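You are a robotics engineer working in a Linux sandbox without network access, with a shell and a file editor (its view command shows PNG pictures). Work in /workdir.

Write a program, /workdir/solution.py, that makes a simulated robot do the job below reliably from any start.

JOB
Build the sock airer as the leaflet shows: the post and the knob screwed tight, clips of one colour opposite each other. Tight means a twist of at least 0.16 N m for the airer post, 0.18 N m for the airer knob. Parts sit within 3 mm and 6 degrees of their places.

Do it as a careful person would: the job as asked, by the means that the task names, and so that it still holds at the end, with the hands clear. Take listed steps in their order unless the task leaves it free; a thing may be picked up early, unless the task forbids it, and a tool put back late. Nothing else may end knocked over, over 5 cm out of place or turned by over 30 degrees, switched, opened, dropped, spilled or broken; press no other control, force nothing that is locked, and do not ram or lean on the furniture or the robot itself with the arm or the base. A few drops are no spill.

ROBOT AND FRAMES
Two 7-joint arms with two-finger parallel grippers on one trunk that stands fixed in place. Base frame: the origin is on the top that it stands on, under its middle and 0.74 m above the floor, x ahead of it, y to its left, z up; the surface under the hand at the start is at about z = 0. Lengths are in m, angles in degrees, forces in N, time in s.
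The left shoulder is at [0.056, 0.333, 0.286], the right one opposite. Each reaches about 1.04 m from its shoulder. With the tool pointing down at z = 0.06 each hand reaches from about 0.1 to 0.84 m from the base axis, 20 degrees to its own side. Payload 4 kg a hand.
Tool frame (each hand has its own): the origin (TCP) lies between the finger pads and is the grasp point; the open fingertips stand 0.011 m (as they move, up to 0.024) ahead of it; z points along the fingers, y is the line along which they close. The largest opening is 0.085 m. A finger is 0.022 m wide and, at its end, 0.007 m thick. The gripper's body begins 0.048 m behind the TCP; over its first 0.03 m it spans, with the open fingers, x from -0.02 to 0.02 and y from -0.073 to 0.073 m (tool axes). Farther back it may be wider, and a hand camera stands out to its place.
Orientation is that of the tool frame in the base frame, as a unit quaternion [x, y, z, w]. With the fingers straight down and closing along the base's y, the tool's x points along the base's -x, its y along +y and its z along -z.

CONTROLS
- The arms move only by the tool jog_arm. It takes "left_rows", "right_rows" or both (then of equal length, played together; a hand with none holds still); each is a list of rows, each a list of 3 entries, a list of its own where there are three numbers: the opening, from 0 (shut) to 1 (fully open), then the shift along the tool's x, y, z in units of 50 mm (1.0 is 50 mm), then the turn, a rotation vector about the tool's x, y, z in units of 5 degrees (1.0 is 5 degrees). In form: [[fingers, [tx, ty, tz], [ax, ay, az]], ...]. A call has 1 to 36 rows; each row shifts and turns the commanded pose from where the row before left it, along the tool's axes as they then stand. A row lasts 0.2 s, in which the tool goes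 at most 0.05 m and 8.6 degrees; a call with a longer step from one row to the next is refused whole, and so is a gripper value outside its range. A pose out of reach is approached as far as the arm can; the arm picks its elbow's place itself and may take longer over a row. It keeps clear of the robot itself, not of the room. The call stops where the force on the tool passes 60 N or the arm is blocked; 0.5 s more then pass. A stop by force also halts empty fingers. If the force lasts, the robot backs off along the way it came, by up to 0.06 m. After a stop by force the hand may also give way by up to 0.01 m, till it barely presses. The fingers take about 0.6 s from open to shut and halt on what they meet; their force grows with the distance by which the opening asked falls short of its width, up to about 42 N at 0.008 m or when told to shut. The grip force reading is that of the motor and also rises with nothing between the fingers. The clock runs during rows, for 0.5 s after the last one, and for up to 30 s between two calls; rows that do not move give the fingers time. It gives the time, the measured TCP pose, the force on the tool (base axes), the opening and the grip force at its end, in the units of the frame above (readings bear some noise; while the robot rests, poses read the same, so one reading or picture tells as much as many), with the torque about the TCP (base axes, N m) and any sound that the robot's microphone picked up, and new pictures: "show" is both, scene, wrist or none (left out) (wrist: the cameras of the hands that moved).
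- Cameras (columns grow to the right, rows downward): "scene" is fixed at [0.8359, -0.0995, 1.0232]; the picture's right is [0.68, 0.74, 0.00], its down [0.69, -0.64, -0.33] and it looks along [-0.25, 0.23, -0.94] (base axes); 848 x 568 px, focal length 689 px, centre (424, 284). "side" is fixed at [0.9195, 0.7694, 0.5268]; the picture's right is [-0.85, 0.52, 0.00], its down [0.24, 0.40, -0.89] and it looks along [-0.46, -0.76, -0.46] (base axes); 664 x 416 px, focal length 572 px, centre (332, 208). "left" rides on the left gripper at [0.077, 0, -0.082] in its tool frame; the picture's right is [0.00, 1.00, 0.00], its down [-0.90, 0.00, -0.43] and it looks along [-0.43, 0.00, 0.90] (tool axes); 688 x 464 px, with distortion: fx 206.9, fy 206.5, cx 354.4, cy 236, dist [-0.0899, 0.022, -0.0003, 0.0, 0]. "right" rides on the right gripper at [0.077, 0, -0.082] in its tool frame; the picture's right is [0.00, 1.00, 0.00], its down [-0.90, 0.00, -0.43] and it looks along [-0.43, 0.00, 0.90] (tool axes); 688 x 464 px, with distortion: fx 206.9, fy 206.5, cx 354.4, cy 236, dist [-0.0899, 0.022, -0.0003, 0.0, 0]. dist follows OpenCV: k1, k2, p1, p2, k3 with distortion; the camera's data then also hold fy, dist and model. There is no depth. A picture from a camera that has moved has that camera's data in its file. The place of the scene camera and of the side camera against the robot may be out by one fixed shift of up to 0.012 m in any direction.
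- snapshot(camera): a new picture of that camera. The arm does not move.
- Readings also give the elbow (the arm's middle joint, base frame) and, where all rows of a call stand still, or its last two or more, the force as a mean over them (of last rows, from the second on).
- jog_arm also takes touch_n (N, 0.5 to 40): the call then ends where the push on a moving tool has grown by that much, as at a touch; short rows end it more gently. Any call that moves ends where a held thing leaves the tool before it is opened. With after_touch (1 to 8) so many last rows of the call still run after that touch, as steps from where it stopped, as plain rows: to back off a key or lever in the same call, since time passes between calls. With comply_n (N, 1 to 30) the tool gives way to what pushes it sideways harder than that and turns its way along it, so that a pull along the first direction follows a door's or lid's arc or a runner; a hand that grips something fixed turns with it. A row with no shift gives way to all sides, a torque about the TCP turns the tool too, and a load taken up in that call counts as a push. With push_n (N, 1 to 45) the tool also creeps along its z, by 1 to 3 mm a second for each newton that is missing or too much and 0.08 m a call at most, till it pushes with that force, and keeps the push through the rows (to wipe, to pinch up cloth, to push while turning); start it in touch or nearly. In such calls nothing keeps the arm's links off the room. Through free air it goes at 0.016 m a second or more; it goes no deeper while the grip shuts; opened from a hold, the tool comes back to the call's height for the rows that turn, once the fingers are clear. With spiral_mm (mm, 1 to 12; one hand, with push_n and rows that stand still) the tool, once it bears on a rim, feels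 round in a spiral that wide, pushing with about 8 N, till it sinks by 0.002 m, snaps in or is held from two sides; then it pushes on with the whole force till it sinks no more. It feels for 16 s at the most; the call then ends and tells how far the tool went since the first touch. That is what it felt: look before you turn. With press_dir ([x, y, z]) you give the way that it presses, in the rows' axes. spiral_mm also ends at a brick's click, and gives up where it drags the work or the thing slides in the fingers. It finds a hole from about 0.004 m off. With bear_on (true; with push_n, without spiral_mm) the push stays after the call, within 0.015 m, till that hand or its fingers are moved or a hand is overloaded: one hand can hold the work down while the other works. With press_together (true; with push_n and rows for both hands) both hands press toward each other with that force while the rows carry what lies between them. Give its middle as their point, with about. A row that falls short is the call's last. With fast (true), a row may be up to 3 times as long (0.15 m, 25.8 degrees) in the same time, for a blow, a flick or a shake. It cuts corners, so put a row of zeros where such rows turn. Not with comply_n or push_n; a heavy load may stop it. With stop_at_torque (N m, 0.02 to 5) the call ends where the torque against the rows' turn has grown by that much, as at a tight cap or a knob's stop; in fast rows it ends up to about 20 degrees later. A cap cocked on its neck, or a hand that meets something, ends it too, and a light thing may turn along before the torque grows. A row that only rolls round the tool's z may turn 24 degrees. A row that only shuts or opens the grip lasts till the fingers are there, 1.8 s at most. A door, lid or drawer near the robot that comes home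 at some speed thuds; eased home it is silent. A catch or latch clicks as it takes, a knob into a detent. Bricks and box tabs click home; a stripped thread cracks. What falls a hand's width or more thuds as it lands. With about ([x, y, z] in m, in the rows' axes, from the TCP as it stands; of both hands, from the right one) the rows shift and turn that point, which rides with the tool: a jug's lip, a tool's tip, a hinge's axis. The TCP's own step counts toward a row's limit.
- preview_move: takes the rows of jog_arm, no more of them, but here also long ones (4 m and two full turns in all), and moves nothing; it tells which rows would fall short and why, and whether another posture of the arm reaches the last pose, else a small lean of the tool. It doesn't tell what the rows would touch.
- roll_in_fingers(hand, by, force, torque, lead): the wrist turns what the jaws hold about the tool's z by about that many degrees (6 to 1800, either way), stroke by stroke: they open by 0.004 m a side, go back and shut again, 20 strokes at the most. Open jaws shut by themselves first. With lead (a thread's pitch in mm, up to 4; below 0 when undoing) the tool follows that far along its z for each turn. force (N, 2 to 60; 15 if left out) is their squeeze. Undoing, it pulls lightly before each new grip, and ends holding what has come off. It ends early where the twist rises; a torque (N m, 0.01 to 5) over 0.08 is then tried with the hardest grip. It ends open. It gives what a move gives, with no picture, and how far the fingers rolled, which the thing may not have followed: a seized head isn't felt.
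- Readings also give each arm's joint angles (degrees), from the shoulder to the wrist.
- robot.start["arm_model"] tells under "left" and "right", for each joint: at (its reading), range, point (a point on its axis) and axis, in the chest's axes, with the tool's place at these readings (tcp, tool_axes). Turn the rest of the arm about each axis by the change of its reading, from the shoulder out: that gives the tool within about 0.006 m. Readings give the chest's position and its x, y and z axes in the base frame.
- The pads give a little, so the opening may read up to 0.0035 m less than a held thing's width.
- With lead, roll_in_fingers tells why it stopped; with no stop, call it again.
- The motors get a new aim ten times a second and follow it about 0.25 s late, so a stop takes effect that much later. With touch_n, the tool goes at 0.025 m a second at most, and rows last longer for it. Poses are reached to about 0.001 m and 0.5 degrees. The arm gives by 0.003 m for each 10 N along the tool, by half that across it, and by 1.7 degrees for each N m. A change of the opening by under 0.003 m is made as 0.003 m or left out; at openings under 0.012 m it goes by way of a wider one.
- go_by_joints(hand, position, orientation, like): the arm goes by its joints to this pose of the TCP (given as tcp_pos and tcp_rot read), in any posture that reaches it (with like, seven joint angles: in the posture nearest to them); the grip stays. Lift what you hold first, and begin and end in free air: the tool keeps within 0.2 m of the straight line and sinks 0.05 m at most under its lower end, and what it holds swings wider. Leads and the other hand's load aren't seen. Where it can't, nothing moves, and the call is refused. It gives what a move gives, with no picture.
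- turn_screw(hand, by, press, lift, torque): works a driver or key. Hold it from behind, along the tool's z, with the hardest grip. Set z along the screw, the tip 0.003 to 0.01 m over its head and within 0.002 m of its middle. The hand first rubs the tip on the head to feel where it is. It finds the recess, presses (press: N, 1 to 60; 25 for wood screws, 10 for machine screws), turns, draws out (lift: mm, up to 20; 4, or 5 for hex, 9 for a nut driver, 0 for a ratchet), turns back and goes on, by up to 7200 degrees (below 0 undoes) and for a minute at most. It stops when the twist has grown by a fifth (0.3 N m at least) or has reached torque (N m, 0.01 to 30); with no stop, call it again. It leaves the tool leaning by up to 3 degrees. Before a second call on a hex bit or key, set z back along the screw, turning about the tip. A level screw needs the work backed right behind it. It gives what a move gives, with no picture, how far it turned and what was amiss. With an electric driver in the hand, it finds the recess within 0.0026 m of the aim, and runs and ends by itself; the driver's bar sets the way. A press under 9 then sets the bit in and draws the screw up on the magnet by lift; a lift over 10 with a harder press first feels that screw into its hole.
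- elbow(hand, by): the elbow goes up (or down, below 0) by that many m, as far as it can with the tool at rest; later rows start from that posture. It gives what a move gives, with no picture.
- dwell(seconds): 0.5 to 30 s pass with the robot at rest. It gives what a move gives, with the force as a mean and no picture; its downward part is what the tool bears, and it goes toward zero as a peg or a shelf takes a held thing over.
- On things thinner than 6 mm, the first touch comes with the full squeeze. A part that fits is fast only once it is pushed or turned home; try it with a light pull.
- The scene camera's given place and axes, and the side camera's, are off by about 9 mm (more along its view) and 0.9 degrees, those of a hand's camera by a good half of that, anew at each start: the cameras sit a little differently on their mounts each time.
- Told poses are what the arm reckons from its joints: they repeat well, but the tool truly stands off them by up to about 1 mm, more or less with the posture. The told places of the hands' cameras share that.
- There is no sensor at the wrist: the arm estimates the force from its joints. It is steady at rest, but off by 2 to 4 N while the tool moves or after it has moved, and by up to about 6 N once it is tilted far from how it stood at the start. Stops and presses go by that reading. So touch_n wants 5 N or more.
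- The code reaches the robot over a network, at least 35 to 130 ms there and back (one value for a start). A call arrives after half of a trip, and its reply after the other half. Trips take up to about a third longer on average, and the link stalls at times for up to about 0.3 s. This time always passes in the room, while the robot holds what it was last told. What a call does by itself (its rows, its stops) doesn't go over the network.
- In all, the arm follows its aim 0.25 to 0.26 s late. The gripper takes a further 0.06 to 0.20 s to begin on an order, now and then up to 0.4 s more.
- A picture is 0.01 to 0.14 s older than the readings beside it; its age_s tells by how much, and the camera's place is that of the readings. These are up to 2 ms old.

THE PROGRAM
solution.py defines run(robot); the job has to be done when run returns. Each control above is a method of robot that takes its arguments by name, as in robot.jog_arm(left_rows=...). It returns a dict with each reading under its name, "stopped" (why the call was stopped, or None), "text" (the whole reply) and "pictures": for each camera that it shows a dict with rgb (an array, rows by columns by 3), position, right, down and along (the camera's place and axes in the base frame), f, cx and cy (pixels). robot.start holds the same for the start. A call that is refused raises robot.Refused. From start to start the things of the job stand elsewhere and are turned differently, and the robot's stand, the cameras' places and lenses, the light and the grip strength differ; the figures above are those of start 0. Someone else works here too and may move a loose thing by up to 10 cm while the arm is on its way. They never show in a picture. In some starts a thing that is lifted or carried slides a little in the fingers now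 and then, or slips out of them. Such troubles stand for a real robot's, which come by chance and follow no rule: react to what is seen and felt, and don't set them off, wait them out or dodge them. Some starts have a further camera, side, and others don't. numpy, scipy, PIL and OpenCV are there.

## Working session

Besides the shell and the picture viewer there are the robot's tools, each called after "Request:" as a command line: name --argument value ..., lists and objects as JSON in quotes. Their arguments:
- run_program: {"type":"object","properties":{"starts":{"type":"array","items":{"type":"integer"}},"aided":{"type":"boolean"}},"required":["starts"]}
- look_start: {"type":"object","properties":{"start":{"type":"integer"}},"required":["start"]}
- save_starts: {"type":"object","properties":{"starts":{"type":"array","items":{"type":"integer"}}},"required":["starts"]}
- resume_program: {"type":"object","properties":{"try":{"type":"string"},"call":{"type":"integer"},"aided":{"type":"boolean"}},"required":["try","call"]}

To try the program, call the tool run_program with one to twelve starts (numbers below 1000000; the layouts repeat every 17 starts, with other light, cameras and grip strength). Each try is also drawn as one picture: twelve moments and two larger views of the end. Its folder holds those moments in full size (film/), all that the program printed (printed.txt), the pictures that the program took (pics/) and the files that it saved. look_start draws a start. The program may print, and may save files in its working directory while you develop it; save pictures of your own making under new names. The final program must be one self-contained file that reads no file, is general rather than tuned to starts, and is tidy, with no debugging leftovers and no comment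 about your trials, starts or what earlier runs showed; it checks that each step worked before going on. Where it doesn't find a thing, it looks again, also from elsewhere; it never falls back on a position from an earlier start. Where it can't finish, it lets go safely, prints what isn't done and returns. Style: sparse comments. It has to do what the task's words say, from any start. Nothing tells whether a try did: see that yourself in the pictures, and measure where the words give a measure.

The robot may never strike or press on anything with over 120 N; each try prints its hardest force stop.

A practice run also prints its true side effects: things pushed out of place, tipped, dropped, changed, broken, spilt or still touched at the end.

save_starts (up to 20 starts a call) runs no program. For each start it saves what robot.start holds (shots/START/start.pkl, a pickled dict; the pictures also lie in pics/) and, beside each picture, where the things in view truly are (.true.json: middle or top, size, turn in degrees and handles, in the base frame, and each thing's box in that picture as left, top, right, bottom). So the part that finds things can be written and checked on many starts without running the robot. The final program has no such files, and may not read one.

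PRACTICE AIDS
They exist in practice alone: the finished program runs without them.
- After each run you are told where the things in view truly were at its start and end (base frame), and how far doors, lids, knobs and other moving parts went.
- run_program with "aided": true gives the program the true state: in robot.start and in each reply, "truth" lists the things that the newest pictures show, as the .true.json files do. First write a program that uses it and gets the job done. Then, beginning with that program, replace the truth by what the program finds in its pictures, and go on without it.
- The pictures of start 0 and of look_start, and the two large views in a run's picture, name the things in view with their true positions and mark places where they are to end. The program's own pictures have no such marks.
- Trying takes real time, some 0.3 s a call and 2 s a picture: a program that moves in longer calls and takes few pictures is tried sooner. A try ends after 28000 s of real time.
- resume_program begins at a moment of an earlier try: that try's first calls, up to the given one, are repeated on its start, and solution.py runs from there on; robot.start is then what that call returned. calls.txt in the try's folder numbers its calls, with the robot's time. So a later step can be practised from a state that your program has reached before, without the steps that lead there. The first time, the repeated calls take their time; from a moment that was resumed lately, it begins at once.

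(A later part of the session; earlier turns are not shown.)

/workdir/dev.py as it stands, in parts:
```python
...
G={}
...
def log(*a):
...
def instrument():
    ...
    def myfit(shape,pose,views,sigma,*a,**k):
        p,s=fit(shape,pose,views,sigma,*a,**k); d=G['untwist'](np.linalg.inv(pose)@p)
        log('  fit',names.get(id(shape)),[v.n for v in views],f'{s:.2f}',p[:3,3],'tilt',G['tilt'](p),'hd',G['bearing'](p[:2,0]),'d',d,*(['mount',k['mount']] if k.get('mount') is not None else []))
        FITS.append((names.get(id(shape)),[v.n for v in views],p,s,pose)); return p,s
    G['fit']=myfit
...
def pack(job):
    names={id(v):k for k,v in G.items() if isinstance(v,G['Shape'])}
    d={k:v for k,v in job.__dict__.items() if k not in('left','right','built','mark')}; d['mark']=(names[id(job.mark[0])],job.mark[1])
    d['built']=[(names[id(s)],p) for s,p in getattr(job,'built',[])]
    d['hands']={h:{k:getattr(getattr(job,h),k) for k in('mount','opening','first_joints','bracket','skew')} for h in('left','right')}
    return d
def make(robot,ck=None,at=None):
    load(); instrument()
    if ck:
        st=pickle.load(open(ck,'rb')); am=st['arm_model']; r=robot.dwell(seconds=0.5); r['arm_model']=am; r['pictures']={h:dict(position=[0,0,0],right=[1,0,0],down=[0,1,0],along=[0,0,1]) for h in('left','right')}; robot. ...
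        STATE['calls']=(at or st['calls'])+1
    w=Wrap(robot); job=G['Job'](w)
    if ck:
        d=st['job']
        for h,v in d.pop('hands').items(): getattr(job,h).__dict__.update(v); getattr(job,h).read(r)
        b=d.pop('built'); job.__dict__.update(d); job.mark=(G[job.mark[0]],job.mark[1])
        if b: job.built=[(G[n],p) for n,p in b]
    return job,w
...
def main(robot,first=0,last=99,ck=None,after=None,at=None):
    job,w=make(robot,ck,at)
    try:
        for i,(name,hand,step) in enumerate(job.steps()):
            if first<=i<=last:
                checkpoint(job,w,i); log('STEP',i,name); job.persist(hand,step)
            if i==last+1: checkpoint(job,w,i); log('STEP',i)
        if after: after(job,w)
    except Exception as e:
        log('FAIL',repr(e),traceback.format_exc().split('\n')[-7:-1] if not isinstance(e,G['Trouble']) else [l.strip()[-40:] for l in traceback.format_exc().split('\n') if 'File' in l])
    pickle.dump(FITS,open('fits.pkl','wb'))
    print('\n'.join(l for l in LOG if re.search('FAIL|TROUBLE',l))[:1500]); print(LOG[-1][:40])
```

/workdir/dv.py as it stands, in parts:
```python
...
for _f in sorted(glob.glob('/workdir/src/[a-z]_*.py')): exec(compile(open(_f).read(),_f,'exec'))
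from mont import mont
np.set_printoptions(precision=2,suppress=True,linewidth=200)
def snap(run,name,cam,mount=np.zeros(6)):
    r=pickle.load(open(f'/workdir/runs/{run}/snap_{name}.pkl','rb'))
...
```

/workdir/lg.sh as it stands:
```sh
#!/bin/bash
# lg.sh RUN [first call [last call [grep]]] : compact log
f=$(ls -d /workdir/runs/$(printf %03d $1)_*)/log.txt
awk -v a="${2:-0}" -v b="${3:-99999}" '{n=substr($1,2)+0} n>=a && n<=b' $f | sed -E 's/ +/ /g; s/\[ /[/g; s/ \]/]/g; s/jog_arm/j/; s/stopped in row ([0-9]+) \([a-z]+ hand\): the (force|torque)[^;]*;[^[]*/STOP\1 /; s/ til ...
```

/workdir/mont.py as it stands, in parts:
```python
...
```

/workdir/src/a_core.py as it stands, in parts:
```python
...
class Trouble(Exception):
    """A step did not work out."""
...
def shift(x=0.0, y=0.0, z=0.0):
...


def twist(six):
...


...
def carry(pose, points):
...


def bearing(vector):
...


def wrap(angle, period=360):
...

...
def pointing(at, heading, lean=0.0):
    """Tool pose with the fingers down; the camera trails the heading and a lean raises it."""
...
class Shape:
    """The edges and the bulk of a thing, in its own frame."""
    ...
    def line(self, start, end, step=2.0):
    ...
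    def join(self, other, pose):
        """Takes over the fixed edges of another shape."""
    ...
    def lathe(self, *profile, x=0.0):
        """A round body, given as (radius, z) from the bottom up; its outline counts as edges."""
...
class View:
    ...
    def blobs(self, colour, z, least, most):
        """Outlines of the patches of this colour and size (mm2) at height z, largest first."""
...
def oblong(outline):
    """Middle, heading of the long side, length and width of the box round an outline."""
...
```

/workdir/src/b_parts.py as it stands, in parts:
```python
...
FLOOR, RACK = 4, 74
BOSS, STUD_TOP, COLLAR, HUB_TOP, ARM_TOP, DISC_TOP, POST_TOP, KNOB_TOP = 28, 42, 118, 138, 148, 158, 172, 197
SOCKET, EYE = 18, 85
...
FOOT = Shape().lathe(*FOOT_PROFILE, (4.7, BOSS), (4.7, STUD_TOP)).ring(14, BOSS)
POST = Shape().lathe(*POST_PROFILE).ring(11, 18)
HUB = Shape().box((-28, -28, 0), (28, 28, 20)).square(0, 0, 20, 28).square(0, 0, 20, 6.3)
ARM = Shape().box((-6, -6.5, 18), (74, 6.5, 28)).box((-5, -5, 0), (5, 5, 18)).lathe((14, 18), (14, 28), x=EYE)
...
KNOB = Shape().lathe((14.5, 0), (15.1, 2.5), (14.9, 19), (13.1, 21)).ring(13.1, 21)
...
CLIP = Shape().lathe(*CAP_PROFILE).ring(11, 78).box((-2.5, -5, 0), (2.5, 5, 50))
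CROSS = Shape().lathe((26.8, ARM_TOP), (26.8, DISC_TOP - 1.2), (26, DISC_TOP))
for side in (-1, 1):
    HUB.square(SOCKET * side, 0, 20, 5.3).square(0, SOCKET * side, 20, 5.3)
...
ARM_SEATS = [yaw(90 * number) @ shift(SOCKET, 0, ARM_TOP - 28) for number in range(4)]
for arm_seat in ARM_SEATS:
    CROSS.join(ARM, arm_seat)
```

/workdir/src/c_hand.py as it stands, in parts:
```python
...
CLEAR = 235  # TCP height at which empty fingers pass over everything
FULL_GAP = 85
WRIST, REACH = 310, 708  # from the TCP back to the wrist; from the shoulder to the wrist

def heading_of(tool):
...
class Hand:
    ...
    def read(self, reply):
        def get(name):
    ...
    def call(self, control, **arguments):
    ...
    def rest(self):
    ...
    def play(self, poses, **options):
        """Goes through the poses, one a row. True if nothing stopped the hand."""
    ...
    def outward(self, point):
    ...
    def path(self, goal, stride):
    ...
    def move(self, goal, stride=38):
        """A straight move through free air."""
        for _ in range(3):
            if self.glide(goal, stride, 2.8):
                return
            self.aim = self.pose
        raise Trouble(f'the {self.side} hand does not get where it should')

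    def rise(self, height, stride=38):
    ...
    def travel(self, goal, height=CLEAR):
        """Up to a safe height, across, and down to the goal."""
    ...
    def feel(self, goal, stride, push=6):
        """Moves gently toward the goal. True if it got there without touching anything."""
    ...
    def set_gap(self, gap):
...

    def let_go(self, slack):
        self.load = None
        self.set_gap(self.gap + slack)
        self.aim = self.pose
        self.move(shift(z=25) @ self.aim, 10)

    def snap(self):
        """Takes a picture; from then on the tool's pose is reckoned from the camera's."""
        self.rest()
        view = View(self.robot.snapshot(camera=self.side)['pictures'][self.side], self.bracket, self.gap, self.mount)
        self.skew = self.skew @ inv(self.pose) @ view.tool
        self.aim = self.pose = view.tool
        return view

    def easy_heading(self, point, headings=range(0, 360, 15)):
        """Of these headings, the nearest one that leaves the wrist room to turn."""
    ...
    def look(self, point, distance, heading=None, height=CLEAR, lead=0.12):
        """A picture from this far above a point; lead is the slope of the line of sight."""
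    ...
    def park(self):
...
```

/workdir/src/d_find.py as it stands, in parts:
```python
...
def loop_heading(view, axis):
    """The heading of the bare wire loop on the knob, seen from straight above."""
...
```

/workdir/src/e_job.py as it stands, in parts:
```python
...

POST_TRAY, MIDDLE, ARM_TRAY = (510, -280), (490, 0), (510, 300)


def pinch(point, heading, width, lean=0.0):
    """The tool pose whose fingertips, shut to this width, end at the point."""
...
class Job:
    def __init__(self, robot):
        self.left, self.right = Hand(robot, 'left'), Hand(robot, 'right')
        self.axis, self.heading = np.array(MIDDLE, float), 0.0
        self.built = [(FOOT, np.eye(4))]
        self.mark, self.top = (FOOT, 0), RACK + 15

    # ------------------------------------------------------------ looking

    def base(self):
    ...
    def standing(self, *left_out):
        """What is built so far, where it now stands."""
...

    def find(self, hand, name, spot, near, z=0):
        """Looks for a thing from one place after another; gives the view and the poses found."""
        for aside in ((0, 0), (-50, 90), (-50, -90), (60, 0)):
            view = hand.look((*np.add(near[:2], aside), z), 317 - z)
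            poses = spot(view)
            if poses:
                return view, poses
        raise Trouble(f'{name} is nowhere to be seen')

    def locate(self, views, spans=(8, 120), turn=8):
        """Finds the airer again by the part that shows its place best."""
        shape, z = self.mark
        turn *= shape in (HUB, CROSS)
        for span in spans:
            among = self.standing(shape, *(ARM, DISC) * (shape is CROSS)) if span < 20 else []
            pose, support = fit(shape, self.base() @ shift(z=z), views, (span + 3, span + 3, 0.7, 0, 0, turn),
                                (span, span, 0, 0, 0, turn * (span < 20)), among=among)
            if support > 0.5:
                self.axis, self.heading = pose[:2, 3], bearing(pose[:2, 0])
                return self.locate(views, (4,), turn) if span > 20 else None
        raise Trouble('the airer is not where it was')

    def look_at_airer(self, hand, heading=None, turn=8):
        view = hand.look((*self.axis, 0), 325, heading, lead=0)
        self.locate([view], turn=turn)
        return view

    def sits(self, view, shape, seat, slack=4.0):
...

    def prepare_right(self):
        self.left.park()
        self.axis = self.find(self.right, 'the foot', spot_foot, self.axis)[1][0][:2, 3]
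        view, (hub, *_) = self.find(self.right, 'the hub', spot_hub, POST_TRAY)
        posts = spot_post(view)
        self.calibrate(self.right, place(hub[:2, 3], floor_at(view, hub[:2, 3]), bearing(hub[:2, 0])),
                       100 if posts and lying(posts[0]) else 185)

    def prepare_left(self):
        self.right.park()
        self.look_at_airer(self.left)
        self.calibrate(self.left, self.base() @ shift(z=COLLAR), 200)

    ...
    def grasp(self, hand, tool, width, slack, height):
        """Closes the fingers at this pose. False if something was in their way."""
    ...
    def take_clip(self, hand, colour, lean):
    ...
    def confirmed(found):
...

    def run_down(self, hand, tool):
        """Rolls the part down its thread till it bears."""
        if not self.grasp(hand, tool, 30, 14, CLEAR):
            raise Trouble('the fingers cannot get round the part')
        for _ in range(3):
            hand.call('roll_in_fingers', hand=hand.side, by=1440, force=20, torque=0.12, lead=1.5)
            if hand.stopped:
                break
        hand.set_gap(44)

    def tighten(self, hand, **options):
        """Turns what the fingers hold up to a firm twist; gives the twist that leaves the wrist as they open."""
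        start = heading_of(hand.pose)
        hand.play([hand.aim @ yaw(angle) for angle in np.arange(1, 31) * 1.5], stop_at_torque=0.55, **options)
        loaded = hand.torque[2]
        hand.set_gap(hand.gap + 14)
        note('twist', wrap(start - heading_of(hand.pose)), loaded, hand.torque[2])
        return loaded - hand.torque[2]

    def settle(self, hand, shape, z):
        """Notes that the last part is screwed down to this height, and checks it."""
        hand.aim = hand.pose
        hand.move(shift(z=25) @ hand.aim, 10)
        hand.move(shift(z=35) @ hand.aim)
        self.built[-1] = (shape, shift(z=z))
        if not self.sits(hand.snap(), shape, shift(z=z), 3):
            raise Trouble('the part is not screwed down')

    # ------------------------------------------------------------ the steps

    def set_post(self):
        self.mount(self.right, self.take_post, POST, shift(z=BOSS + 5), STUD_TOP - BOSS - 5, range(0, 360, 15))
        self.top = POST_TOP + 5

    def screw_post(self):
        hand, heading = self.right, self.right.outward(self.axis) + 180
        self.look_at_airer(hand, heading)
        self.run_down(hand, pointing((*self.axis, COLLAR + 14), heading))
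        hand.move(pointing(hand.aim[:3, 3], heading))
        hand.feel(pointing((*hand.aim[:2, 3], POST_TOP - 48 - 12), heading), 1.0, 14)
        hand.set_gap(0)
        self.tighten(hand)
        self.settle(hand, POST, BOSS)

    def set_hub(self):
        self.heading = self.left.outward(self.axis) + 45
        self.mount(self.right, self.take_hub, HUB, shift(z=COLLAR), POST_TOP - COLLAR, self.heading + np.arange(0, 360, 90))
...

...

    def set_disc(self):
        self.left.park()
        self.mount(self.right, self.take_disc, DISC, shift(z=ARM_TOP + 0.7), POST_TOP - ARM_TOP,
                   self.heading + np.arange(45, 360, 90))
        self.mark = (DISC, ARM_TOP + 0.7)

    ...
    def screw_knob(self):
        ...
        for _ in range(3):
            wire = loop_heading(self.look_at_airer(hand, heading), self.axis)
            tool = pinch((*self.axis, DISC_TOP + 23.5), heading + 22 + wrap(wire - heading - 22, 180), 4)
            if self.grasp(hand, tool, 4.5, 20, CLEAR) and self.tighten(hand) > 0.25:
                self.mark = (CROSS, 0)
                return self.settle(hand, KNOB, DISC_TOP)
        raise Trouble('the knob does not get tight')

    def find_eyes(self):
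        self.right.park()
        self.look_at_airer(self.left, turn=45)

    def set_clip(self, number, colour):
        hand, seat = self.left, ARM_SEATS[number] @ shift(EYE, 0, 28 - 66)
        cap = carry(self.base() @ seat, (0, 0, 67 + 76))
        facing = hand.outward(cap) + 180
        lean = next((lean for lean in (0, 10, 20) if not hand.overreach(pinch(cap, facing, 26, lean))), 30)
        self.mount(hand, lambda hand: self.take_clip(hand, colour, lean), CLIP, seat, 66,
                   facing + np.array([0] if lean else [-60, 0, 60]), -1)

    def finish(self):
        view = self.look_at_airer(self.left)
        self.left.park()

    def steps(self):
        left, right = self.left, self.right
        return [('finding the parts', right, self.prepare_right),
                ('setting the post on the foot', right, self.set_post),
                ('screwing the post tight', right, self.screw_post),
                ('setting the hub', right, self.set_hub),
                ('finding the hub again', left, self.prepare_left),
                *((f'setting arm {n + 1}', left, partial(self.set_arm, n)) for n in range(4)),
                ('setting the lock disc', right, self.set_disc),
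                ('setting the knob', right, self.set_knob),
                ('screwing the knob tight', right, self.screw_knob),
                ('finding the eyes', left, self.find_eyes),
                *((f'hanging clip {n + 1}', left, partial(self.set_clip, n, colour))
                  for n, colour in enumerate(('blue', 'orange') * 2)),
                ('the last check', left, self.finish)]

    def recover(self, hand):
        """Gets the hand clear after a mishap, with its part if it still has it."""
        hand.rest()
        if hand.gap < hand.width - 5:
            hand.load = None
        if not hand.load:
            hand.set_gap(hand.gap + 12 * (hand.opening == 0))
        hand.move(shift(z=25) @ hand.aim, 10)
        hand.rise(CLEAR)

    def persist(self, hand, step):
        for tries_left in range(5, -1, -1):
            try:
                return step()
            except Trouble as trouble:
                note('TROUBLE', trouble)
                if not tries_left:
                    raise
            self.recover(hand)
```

```bash
cd /workdir; python3 - <<'EOF'
import re
p='src/b_parts.py'; s=open(p).read()
s=s.replace("CROSS = Shape().lathe((26.8, ARM_TOP), (26.8, DISC_TOP - 1.2), (26, DISC_TOP))\n","")
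s=s.replace("""for arm_seat in ARM_SEATS:
    CROSS.join(ARM, arm_seat)
""","")
s=s.rstrip('\n')+"""


def cross_of(arm_seats):
    \"\"\"The lock disc and the arms under it, as one shape that stands on the table.\"\"\"
    shape = Shape().lathe((26.8, ARM_TOP), (26.8, DISC_TOP - 1.2), (26, DISC_TOP))
    for seat in arm_seats:
        shape.join(ARM, seat)
    return shape
"""
open(p,'w').write(s)

p='src/e_job.py'; s=open(p).read()
s=s.replace("""        self.mark, self.top = (FOOT, 0), RACK + 15
""","""        self.mark, self.top = (FOOT, 0), RACK + 15
        self.cross, self.arm_seats = None, ARM_SEATS
""")
s=s.replace("turn *= shape in (HUB, CROSS)","turn *= shape in (HUB, self.cross)").replace("(shape is CROSS)","(shape is self.cross)")
a=s.index("    def run_down(self"); b=s.index("    # ------------------------------------------------------------ the steps")
s=s[:a]+'''    def run_down(self, hand, tool):
        """Rolls the part down its thread till it bears."""
        if not self.grasp(hand, tool, 30, 14, CLEAR):
            raise Trouble('the fingers cannot get round the part')
        for _ in range(3):
            hand.call('roll_in_fingers', hand=hand.side, by=1440, force=20, torque=0.12, lead=1.5)
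            if hand.stopped:
                break
        hand.set_gap(44)
        hand.move(shift(z=25) @ hand.aim, 10)

    def tighten(self, hand, tool, width):
        """Turns a part up to a firm twist. Where the pads or the foot slip first, the hand bears down as well."""
        if not self.grasp(hand, tool, width, 16, CLEAR):
            raise Trouble('the fingers cannot get round the part')
        for press in ({}, dict(push_n=20, bear_on=True)):
            if press:
                hand.play([hand.aim] * 6, **press)
                hand.opening = 0
                hand.play([hand.aim] * 4, **press)
            start = heading_of(hand.pose)
            hand.play([hand.aim @ yaw(angle) for angle in np.arange(1, 31) * 1.5], stop_at_torque=0.55, **press)
            loaded, halted = hand.torque[2], 'torque' in (hand.stopped or '')
            hand.set_gap(width + 16)
            note('twist', wrap(start - heading_of(hand.pose)), loaded, hand.torque[2], halted)
            if halted or loaded - hand.torque[2] > FIRM:
                return hand.let_go(0)
        raise Trouble('the part does not get tight')

    def settle(self, hand, shape, z):
        """Notes that the last part is screwed down to this height, and checks it."""
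        hand.move(shift(z=35) @ hand.aim)
        self.built[-1] = (shape, shift(z=z))
        if not self.sits(hand.snap(), shape, shift(z=z), 3):
            raise Trouble('the part is not screwed down')

'''+s[b:]
a=s.index("    def screw_post(self"); b=s.index("    def set_hub(self")
s=s[:a]+'''    def screw_post(self):
        hand, heading = self.right, self.right.outward(self.axis) + 180
        self.look_at_airer(hand, heading)
        self.run_down(hand, pointing((*self.axis, COLLAR + 14), heading))
        self.look_at_airer(hand, heading + 30)
        self.tighten(hand, pointing((*self.axis, POST_TOP - PALM + 6), heading + 30), 30)
        self.settle(hand, POST, BOSS)

'''+s[b:]
a=s.index("        for _ in range(3):\n            wire"); b=s.index("    def set_clip(self")
s=s[:a]+'''        wire = loop_heading(self.look_at_airer(hand, heading), self.axis)
        self.tighten(hand, pinch((*self.axis, DISC_TOP + 23.5), heading + 30 + wrap(wire - heading - 30, 180), 4), 4.5)
        self.settle(hand, KNOB, DISC_TOP)

    def arm_skews(self, hand):
        """Finds the hub and tells how far each arm is turned in its socket."""
        self.mark = (HUB, COLLAR)
        view = self.look_at_airer(hand, turn=45 if self.cross is None else 8)
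        self.arm_seats, among = [], self.standing(ARM)
        for seat in ARM_SEATS:
            pose = self.confirmed(fit(ARM, self.base() @ seat, [view], (0.4, 0.4, 0.5, 0, 0, 9), (0, 0, 0, 0, 0, 10), among=among))
            self.arm_seats.append(inv(self.base()) @ pose)
        self.built = [part for part in self.built if part[0] is not ARM] + [(ARM, seat) for seat in self.arm_seats]
        self.cross = cross_of(self.arm_seats)
        self.mark = (self.cross, 0)
        return [wrap(bearing(seat[:2, 0]), 90) for seat in self.arm_seats]

    def align_arms(self, hand):
        """Tightening the knob drags the arms round in their sockets, so they are pinched back into line."""
        self.other(hand).park()
        for allowed in (1.5, 2.0, 2.5):
            skews = self.arm_skews(hand)
            note('skews', np.array(skews), self.axis, self.heading)
            if np.abs(skews).max() < allowed:
                return
            for seat, skew in zip(ARM_SEATS, skews):
                if abs(skew) > 1.5:
                    bar = self.base() @ seat @ shift(45, 0, 20)
                    heading = hand.easy_heading(bar[:3, 3], bearing(bar[:2, 0]) + np.array([0, 180]))
                    if self.grasp(hand, pinch(bar[:3, 3], heading, 13), 13, 22, CLEAR):
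                        hand.let_go(22)
        if np.abs(self.arm_skews(hand)).max() > 3:
            raise Trouble('the arms do not stay in line')

'''+s[b:]
s=s.replace("self.left, ARM_SEATS[number] @ shift(EYE, 0, 28 - 66)\n","self.left, self.arm_seats[number] @ shift(EYE, 0, 28 - 66)\n        self.right.park()\n")
s=s.replace("('finding the eyes', left, self.find_eyes),","('lining up the arms', None, self.align_arms),")
s=s.replace("POST_TRAY, MIDDLE, ARM_TRAY = (510, -280), (490, 0), (510, 300)\n","POST_TRAY, MIDDLE, ARM_TRAY = (510, -280), (490, 0), (510, 300)\nFIRM = 0.26  # N m, with a margin over what counts as tight\n")
open(p,'w').write(s)
p='src/c_hand.py'; s=open(p).read()
s=s.replace("FULL_GAP = 85\n","FULL_GAP, PALM = 85, 48\n")
open(p,'w').write(s)
EOF
grep -n "def steps" -B3 -A45 src/e_job.py
```

```text
386-        view = self.look_at_airer(self.left)
387-        self.left.park()
388-
389:    def steps(self):
390-        left, right = self.left, self.right
391-        return [('finding the parts', right, self.prepare_right),
392-                ('setting the post on the foot', right, self.set_post),
393-                ('screwing the post tight', right, self.screw_post),
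394-                ('setting the hub', right, self.set_hub),
395-                ('finding the hub again', left, self.prepare_left),
396-                *((f'setting arm {n + 1}', left, partial(self.set_arm, n)) for n in range(4)),
397-                ('setting the lock disc', right, self.set_disc),
398-                ('setting the knob', right, self.set_knob),
399-                ('screwing the knob tight', right, self.screw_knob),
400-                ('lining up the arms', None, self.align_arms),
401-                *((f'hanging clip {n + 1}', left, partial(self.set_clip, n, colour))
402-                  for n, colour in enumerate(('blue', 'orange') * 2)),
403-                ('the last check', left, self.finish)]
404-
405-    def recover(self, hand):
406-        """Gets the hand clear after a mishap, with its part if it still has it."""
407-        hand.rest()
408-        if hand.gap < hand.width - 5:
409-            hand.load = None
410-        if not hand.load:
411-            hand.set_gap(hand.gap + 12 * (hand.opening == 0))
412-        hand.move(shift(z=25) @ hand.aim, 10)
413-        hand.rise(CLEAR)
414-
415-    def persist(self, hand, step):
416-        for tries_left in range(5, -1, -1):
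417-            try:
418-                return step()
419-            except Trouble as trouble:
420-                note('TROUBLE', trouble)
421-                if not tries_left:
422-                    raise
423-            self.recover(hand)
```

```bash
cd /workdir; python3 - <<'EOF'
p='src/e_job.py'; s=open(p).read()
a=s.index("    def finish(self)")
s=s[:a]+'''    def finish(self):
        self.align_arms()
        view = self.look_at_airer(self.left)
        caps = [carry(self.base() @ seat, (EYE, 0, 40)) for seat in self.arm_seats]
        for cap, colour in zip(caps, CLIP_COLOURS):
            if not any(norm(oblong(blob)[0] - cap[:2]) < 8 for blob in view.blobs(colour, cap[2], 250, 1100)):
                raise Trouble(f'a {colour} clip is not in its eye')
        self.left.park()

    def steps(self):
        return [('finding the parts', self.prepare_right),
                ('setting the post on the foot', self.set_post),
                ('screwing the post tight', self.screw_post),
                ('setting the hub', self.set_hub),
                ('finding the hub again', self.prepare_left),
                *((f'setting arm {n + 1}', partial(self.set_arm, n)) for n in range(4)),
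                ('setting the lock disc', self.set_disc),
                ('setting the knob', self.set_knob),
                ('screwing the knob tight', self.screw_knob),
                ('lining up the arms', self.align_arms),
                *((f'hanging clip {n + 1}', partial(self.set_clip, n)) for n in range(4)),
                ('the last check', self.finish)]

    def persist(self, step):
        for tries_left in range(5, -1, -1):
            try:
                return step()
            except Trouble as trouble:
                note('TROUBLE', trouble)
                if not tries_left:
                    raise
            for hand in (self.left, self.right):
                hand.get_clear()

    def give_up(self):
        for hand in (self.left, self.right):
            for action in (hand.get_clear, hand.put_back, hand.park):
                try:
                    action()
                except Trouble as trouble:
                    print(trouble)


def run(robot):
    job = Job(robot)
    steps = job.steps()
    for number, (_, step) in enumerate(steps):
        try:
            job.persist(step)
        except Trouble as trouble:
            job.give_up()
            print(f'Stopped, as {trouble}. Not done:', ', '.join(name for name, _ in steps[number:]))
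            return
    print('The airer is built.')
'''
s=s.replace('''    def align_arms(self, hand):
''','''    def align_arms(self):
''').replace('''        self.other(hand).park()
        for allowed''','''        hand = min((self.left, self.right), key=lambda hand: norm(hand.shoulder[:2] - self.axis) - 60 * (hand is self.left))
        for allowed''')
s=s.replace('''    def find(self, hand, name, spot, near, z=0):
        """Looks for a thing from one place after another; gives the view and the poses found."""
''','''    def make_way(self, hand):
        (self.left if hand is self.right else self.right).park()

    def find(self, hand, name, spot, near, z=0):
        """Looks for a thing from one place after another; gives the view and the poses found."""
        self.make_way(hand)
''')
s=s.replace('''        view = hand.look((*self.axis, 0), 325, heading, lead=0)
''','''        self.make_way(hand)
        view = hand.look((*self.axis, 0), 325, heading, lead=0)
''')
s=s.replace("    def prepare_right(self):\n        self.left.park()\n","    def prepare_right(self):\n")
s=s.replace("    def prepare_left(self):\n        self.right.park()\n","    def prepare_left(self):\n")
s=s.replace("    def set_disc(self):\n        self.left.park()\n","    def set_disc(self):\n")
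s=s.replace("28 - 66)\n        self.right.park()\n","28 - 66)\n")
s=s.replace("def set_clip(self, number, colour):","def set_clip(self, number):").replace("self.take_clip(hand, colour, lean), CLIP","self.take_clip(hand, CLIP_COLOURS[number], lean), CLIP")
s=s.replace("FIRM = 0.26","CLIP_COLOURS = ('blue', 'orange', 'blue', 'orange')\nFIRM = 0.26")
s=s.replace("return hand.let_go(0)","return hand.withdraw()")
s=s.replace("        hand.set_gap(44)\n        hand.move(shift(z=25) @ hand.aim, 10)\n","        hand.set_gap(44)\n        hand.withdraw()\n")
open(p,'w').write(s)
p='src/c_hand.py'; s=open(p).read()
a=s.index("    def let_go(self"); b=s.index("    def snap(self")
s=s[:a]+'''    def withdraw(self):
        self.aim = self.pose
        self.move(shift(z=25) @ self.aim, 10)

    def let_go(self, slack):
        self.load = None
        self.set_gap(self.gap + slack)
        self.withdraw()

    def get_clear(self):
        """Rises after a mishap, with the part if the fingers still have it."""
        self.rest()
        if self.gap < self.width - 5:
            self.load = None
        if not self.load and self.opening == 0:
            self.set_gap(self.gap + 12)
        if self.pose[2, 3] < CLEAR - 5:
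            self.withdraw()
            self.rise(CLEAR)

    def put_back(self):
        if self.load:
            self.travel(shift(z=70) @ self.source, CLEAR + 70)
            self.feel(self.source, 2)
            self.let_go(10)

'''+s[b:]
open(p,'w').write(s)
p='dev.py'; s=open(p).read()
s=s.replace("for i,(name,hand,step) in","for i,(name,step) in").replace("job.persist(hand,step)","job.persist(step)")
s=s.replace("if k not in('left','right','built','mark')}; d['mark']=(names[id(job.mark[0])],job.mark[1])","if k not in('left','right','built','mark','cross')}; d['mark']=(names.get(id(job.mark[0]),'CROSS'),job.mark[1])")
s=s.replace("job.mark=(G[job.mark[0]],job.mark[1])","job.cross=G['cross_of'](job.arm_seats) if job.mark[0]=='CROSS' else None; job.mark=(G.get(job.mark[0],job.cross),job.mark[1])")
s=s.replace("log('  fit',names.get(id(shape)),","log('  fit',names.get(id(shape),'CROSS'),").replace("FITS.append((names.get(id(shape)),","FITS.append((names.get(id(shape),'CROSS'),")
open(p,'w').write(s)
s=open('dv.py').read()
s=s.replace("from mont import mont\n","from mont import mont\nCROSS=cross_of(ARM_SEATS)\n"); open('dv.py','w').write(s)
EOF
cat > solution.py <<'EOF'
import sys; sys.path.insert(0,"/workdir"); import dev, numpy as np
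def tr(w,tag):
    t=w.snapshot(camera='right').get('truth')
    if isinstance(t,dict): t=t['things']
    dev.log('NOTE',tag,[(x['name'][6:],x.get('yaw'),x['centre']) for x in t or [] if 'centre' in x and x['centre'][2]>0.09 or x['name']=='airer foot'])
def after(job,w):
    job.look_at_airer(job.right); tr(w,'before')
    job.persist(job.align_arms)
    job.look_at_airer(job.right); tr(w,'after')
def run(robot): dev.main(robot,99,99,ck='/workdir/runs/027_start7/ck_12.pkl',after=after,at=370)
EOF
```

```text
(no output)
```

Request:
resume_program --try "027_start7" --call 370 --aided true

```text
start 7: the program ran to its end; ended at 696 s after 20 calls; force stops 0; side effects: none; picture: runs/030_start7/film.png
truly, at the start (base frame, m): airer foot middle [0.488, 0.015, 0.021], turned 64.0 degrees; airer hub middle [0.481, -0.253, 0.014], turned 66.0 degrees; airer arm middle [0.593, 0.223, 0.07], turned 80.0 degrees; orange sock clip middle [0.61, 0.323, 0.047], turned 80.0 degrees; airer arm middle [0.538, 0.232, 0.07], turned 80.0 degrees; blue sock clip middle [0.5, 0.342, 0.047], turned 80.0 degrees; airer arm middle [0.483, 0.242, 0.07], turned 80.0 degrees; orange sock clip middle [0.555, 0.332, 0.047], turned 80.0 degrees; airer arm middle [0.428, 0.251, 0.07], turned 80.0 degrees; blue sock clip middle [0.445, 0.351, 0.047], turned 80.0 degrees; lock disc middle [0.597, -0.243, 0.009], turned 96.0 degrees; airer post middle [0.449, -0.325, 0.076], turned 90.0 degrees; airer knob middle [0.577, -0.301, 0.019], turned 101.0 degrees; sock airer leaflet middle [0.205, -0.011, 0.133], turned 78.0 degrees; airer arm tray middle [0.518, 0.278, 0.037], turned 80.0 degrees; airer post tray middle [0.524, -0.275, 0.009], turned 90.0 degrees
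truly, at the end (base frame, m): airer foot middle [0.488, 0.014, 0.021], turned 64.0 degrees; airer hub middle [0.488, 0.014, 0.128], turned 97.0 degrees; airer arm middle [0.496, -0.05, 0.132], turned -83.0 degrees; orange sock clip middle [0.61, 0.323, 0.047], turned 80.0 degrees; airer arm middle [0.424, 0.006, 0.132], turned -173.0 degrees; blue sock clip middle [0.5, 0.342, 0.047], turned 80.0 degrees; airer arm middle [0.479, 0.078, 0.132], turned 97.0 degrees; orange sock clip middle [0.555, 0.332, 0.047], turned 80.0 degrees; airer arm middle [0.552, 0.023, 0.132], turned 7.0 degrees; blue sock clip middle [0.445, 0.352, 0.047], turned 80.0 degrees; lock disc middle [0.487, 0.014, 0.154], turned 98.0 degrees; airer post middle [0.488, 0.014, 0.1], turned 135.0 degrees; airer knob middle [0.401, 0.065, 0.015], turned 171.0 degrees; airer arm tray middle [0.517, 0.278, 0.037], turned 80.0 degrees; airer post tray middle [0.524, -0.275, 0.009], turned 90.0 degrees; sock airer leaflet middle [0.205, -0.011, 0.133], turned 78.0 degrees

[390 t696 p3] NOTE after [('foot', 64.0,
```

```bash
cd /workdir; ./lg.sh 30 0 999 . 420; sed -n '335,372p' runs/030_start7/calls.txt | cut -c1-200
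```

```text
[372 t671 p0] j r 4 [542.7 -42.2 278.6] F [0.2, -0.2, 0.2] Tz 0.01 w 22.70 q [24 38 -15 60 9 84 98] 
[373 t672 p0] j r 2 [542.1 -42.3 243.1] F [0.5, -0.4, 0.8] Tz -0.09 w 22.70 q [23 38 -15 65 10 78 98] 
[375 t673 p1] fit CROSS [1] 0.72 [488.04 13.95 -0.54] hd 7.58 d [0.32 -0.59 -0.54 0. 0. 0.55]
[376 t673 p1] NOTE before [('foot', 64.0, [0.488, 0.014, 0.021]), ('hub', 97.0, [0.488, 0.014, 0.128]), ('arm', -83.0, [0.496, -0.05, 0.132]), ('arm', -173.0, [0.424, 0.006, 0.132]), ('arm', 97.0, [0.479, 0.078, 0.132]), ('arm', 7.0, [0.552, 0.023, 0.132]), ('isc', 98.0, [0.487, 0.014, 0.154]), ('post', 135.0, [0.488, 0.014, 0.1]), ('irer leaflet', 78.0, [0.205, -0.011, 0.133])]
[377 t675 p1] j r 2 [542.3 -42.1 280.8] F [-0.4, 0.0, 0.2] Tz -0.12 w 22.70 q [24 37 -14 60 8 84 99] 
[378 t678 p1] j r 14 [449.2 -489.8 280.7] F [-0.4, -0.4, -0.1] Tz -0.13 w 22.70 q [-19 17 5 92 -2 72 99] 
[379 t682 p1] j l 12 [488.5 90.7 279.7] F [0.1, 0.7, 0.3] Tz -0.02 w 21.30 q [-1 36 -56 76 30 82 37] 
[380 t683 p1] j l 2 [488.3 91.1 243.2] F [-0.3, 1.3, -0.5] Tz -0.11 w 21.30 q [-1 38 -55 81 31 77 35] 
[382 t684 p2] fit HUB [2] 0.88 [487.76 14.29 117.98] hd 7.24 d [-0.23 0.38 -0.02 0. 0. -0.34]
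[382 t684 p2] fit ARM [2] 0.92 [504.69 16.67 119.05] hd 7.32 d [-0.91 0.22 -0.95 0. 0. 0.08]
[382 t684 p2] fit ARM [2] 0.99 [485.13 31.31 119.07] hd 97.06 d [-0.78 0.47 -0.93 0. 0. -0.18]
[382 t684 p2] fit ARM [2] 0.88 [470.77 12.36 118.99] hd -172.84 d [-0.9 -0.23 -1.01 0. 0. -0.08]
[382 t684 p2] fit ARM [2] 0.92 [489.91 -3.58 119.99] hd -82.84 d [-0. -0.12 -0.01 0. 0. -0.08]
[382 t684 p2] NOTE skews [0.08 -0.18 -0.08 -0.08] [487.76 14.29] 7.24
[383 t685 p2] j l 2 [488.7 91.1 280.] F [-0.6, -0.2, -0.5] Tz -0.09 w 21.30 q [-1 36 -55 76 29 82 37] 
[384 t689 p2] j l 12 [452.5 490.8 279.4] F [0.5, 0.5, 0.5] Tz -0.14 w 21.30 q [-56 25 -49 89 19 75 49] 
[385 t690 p2] j l 2 [452.6 490.5 279.7] F [0.2, 0.9, 0.4] Tz -0.13 w 21.30 q [-56 25 -50 89 19 75 49] 
[386 t693 p2] j r 14 [541.6 -40.2 280.6] F [0.1, -0.8, 0.4] Tz -0.13 w 22.70 q [24 37 -15 60 9 84 98] 
[387 t694 p2] j r 2 [542. -41.1 244.3] F [-0.3, -0.6, 0.3] Tz 0.01 w 22.70 q [23 38 -15 65 10 78 97] 
[389 t696 p3] fit CROSS [3] 0.79 [488.51 13.82 -0.6] hd 7.56 d [0.68 -0.56 -0.6 0. 0. 0.32]
[390 t696 p3] NOTE after [('foot', 64.0, [0.488, 0.014, 0.021]), ('hub', 97.0, [0.488, 0.014, 0.128]), ('arm', -83.0, [0.496, -0.05, 0.132]), ('arm', -173.0, [0.424, 0.006, 0.132]), ('arm', 97.0, [0.479, 0.078, 0.132]), ('arm', 7.0, [0.552, 0.023, 0.132]), ('isc', 98.0, [0.487, 0.014, 0.154]), ('post', 135.0, [0.488, 0.014, 0.1]), ('irer leaflet', 78.0, [0.205, -0.011, 0.133])]
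335 610.8 s jog_arm
336 615.0 s jog_arm
337 616.9 s jog_arm
338 618.1 s dwell
339 618.2 s snapshot
340 619.8 s jog_arm
341 621.3 s jog_arm
342 622.3 s jog_arm
343 623.5 s dwell
344 623.6 s snapshot
345 627.0 s jog_arm
346 628.3 s dwell
347 628.4 s snapshot
348 629.5 s jog_arm
349 631.0 s jog_arm
350 632.0 s jog_arm
351 634.6 s jog_arm
352 636.1 s jog_arm
353 638.2 s roll_in_fingers
354 640.3 s roll_in_fingers
355 641.8 s jog_arm
356 643.0 s jog_arm
357 646.8 s jog_arm
358 648.0 s dwell
359 648.2 s snapshot
360 649.7 s jog_arm
361 651.5 s jog_arm
362 652.6 s jog_arm
363 655.2 s jog_arm
364 656.4 s jog_arm
365 663.2 s jog_arm
366 664.5 s jog_arm
367 665.9 s jog_arm
368 666.9 s jog_arm
369 668.1 s dwell
370 668.3 s snapshot
371 669.7 s dwell
372 671.1 s jog_arm
```

View /workdir/runs/030_start7/film.png

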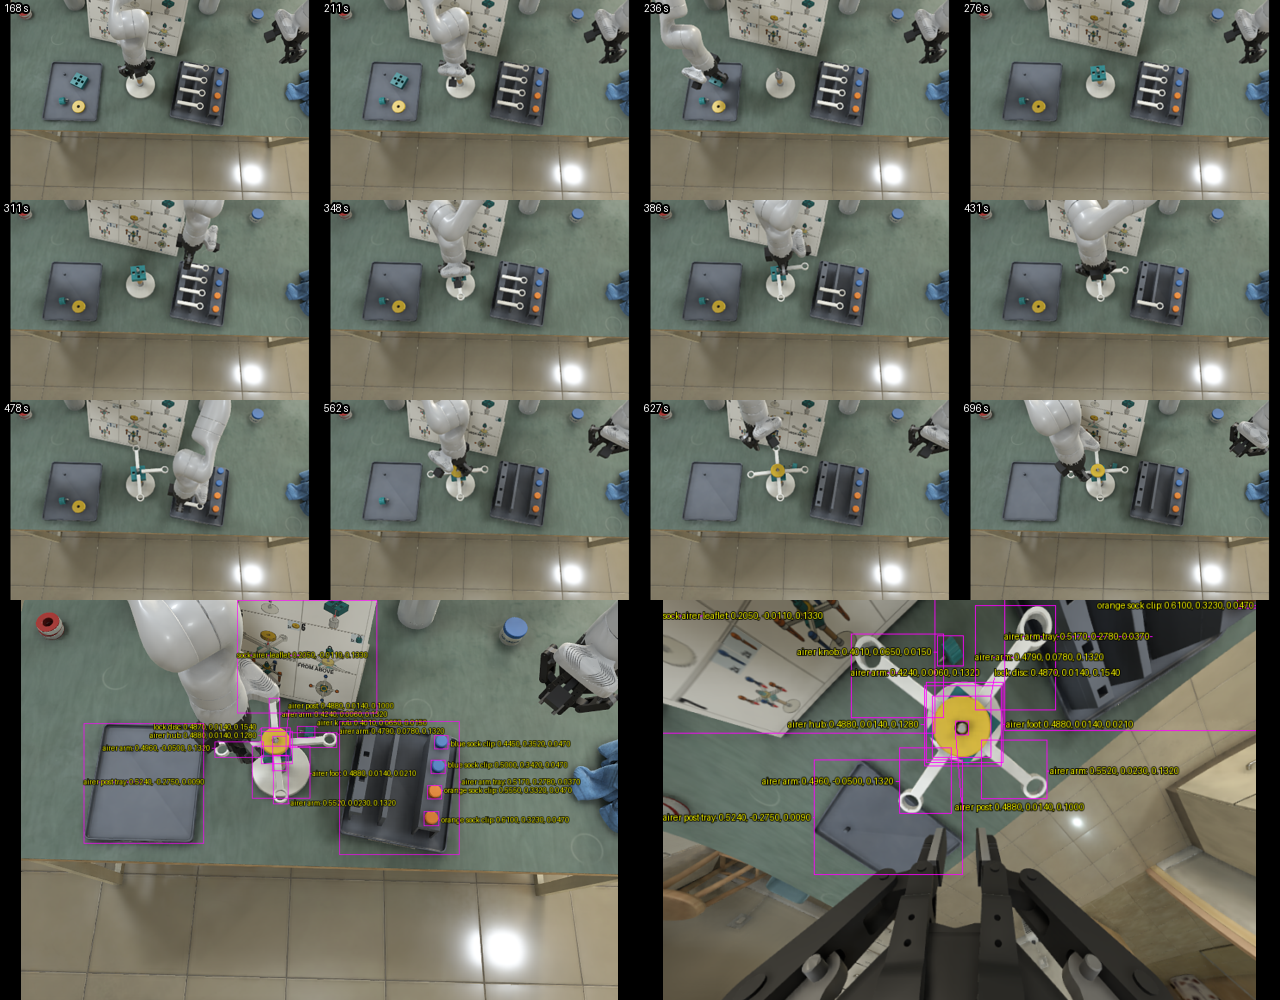

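```bash
cd /workdir; cat > solution.py <<'EOF'
import sys; sys.path.insert(0,"/workdir"); import dev
def run(robot): dev.main(robot)
EOF
```

```text
(no output)
```

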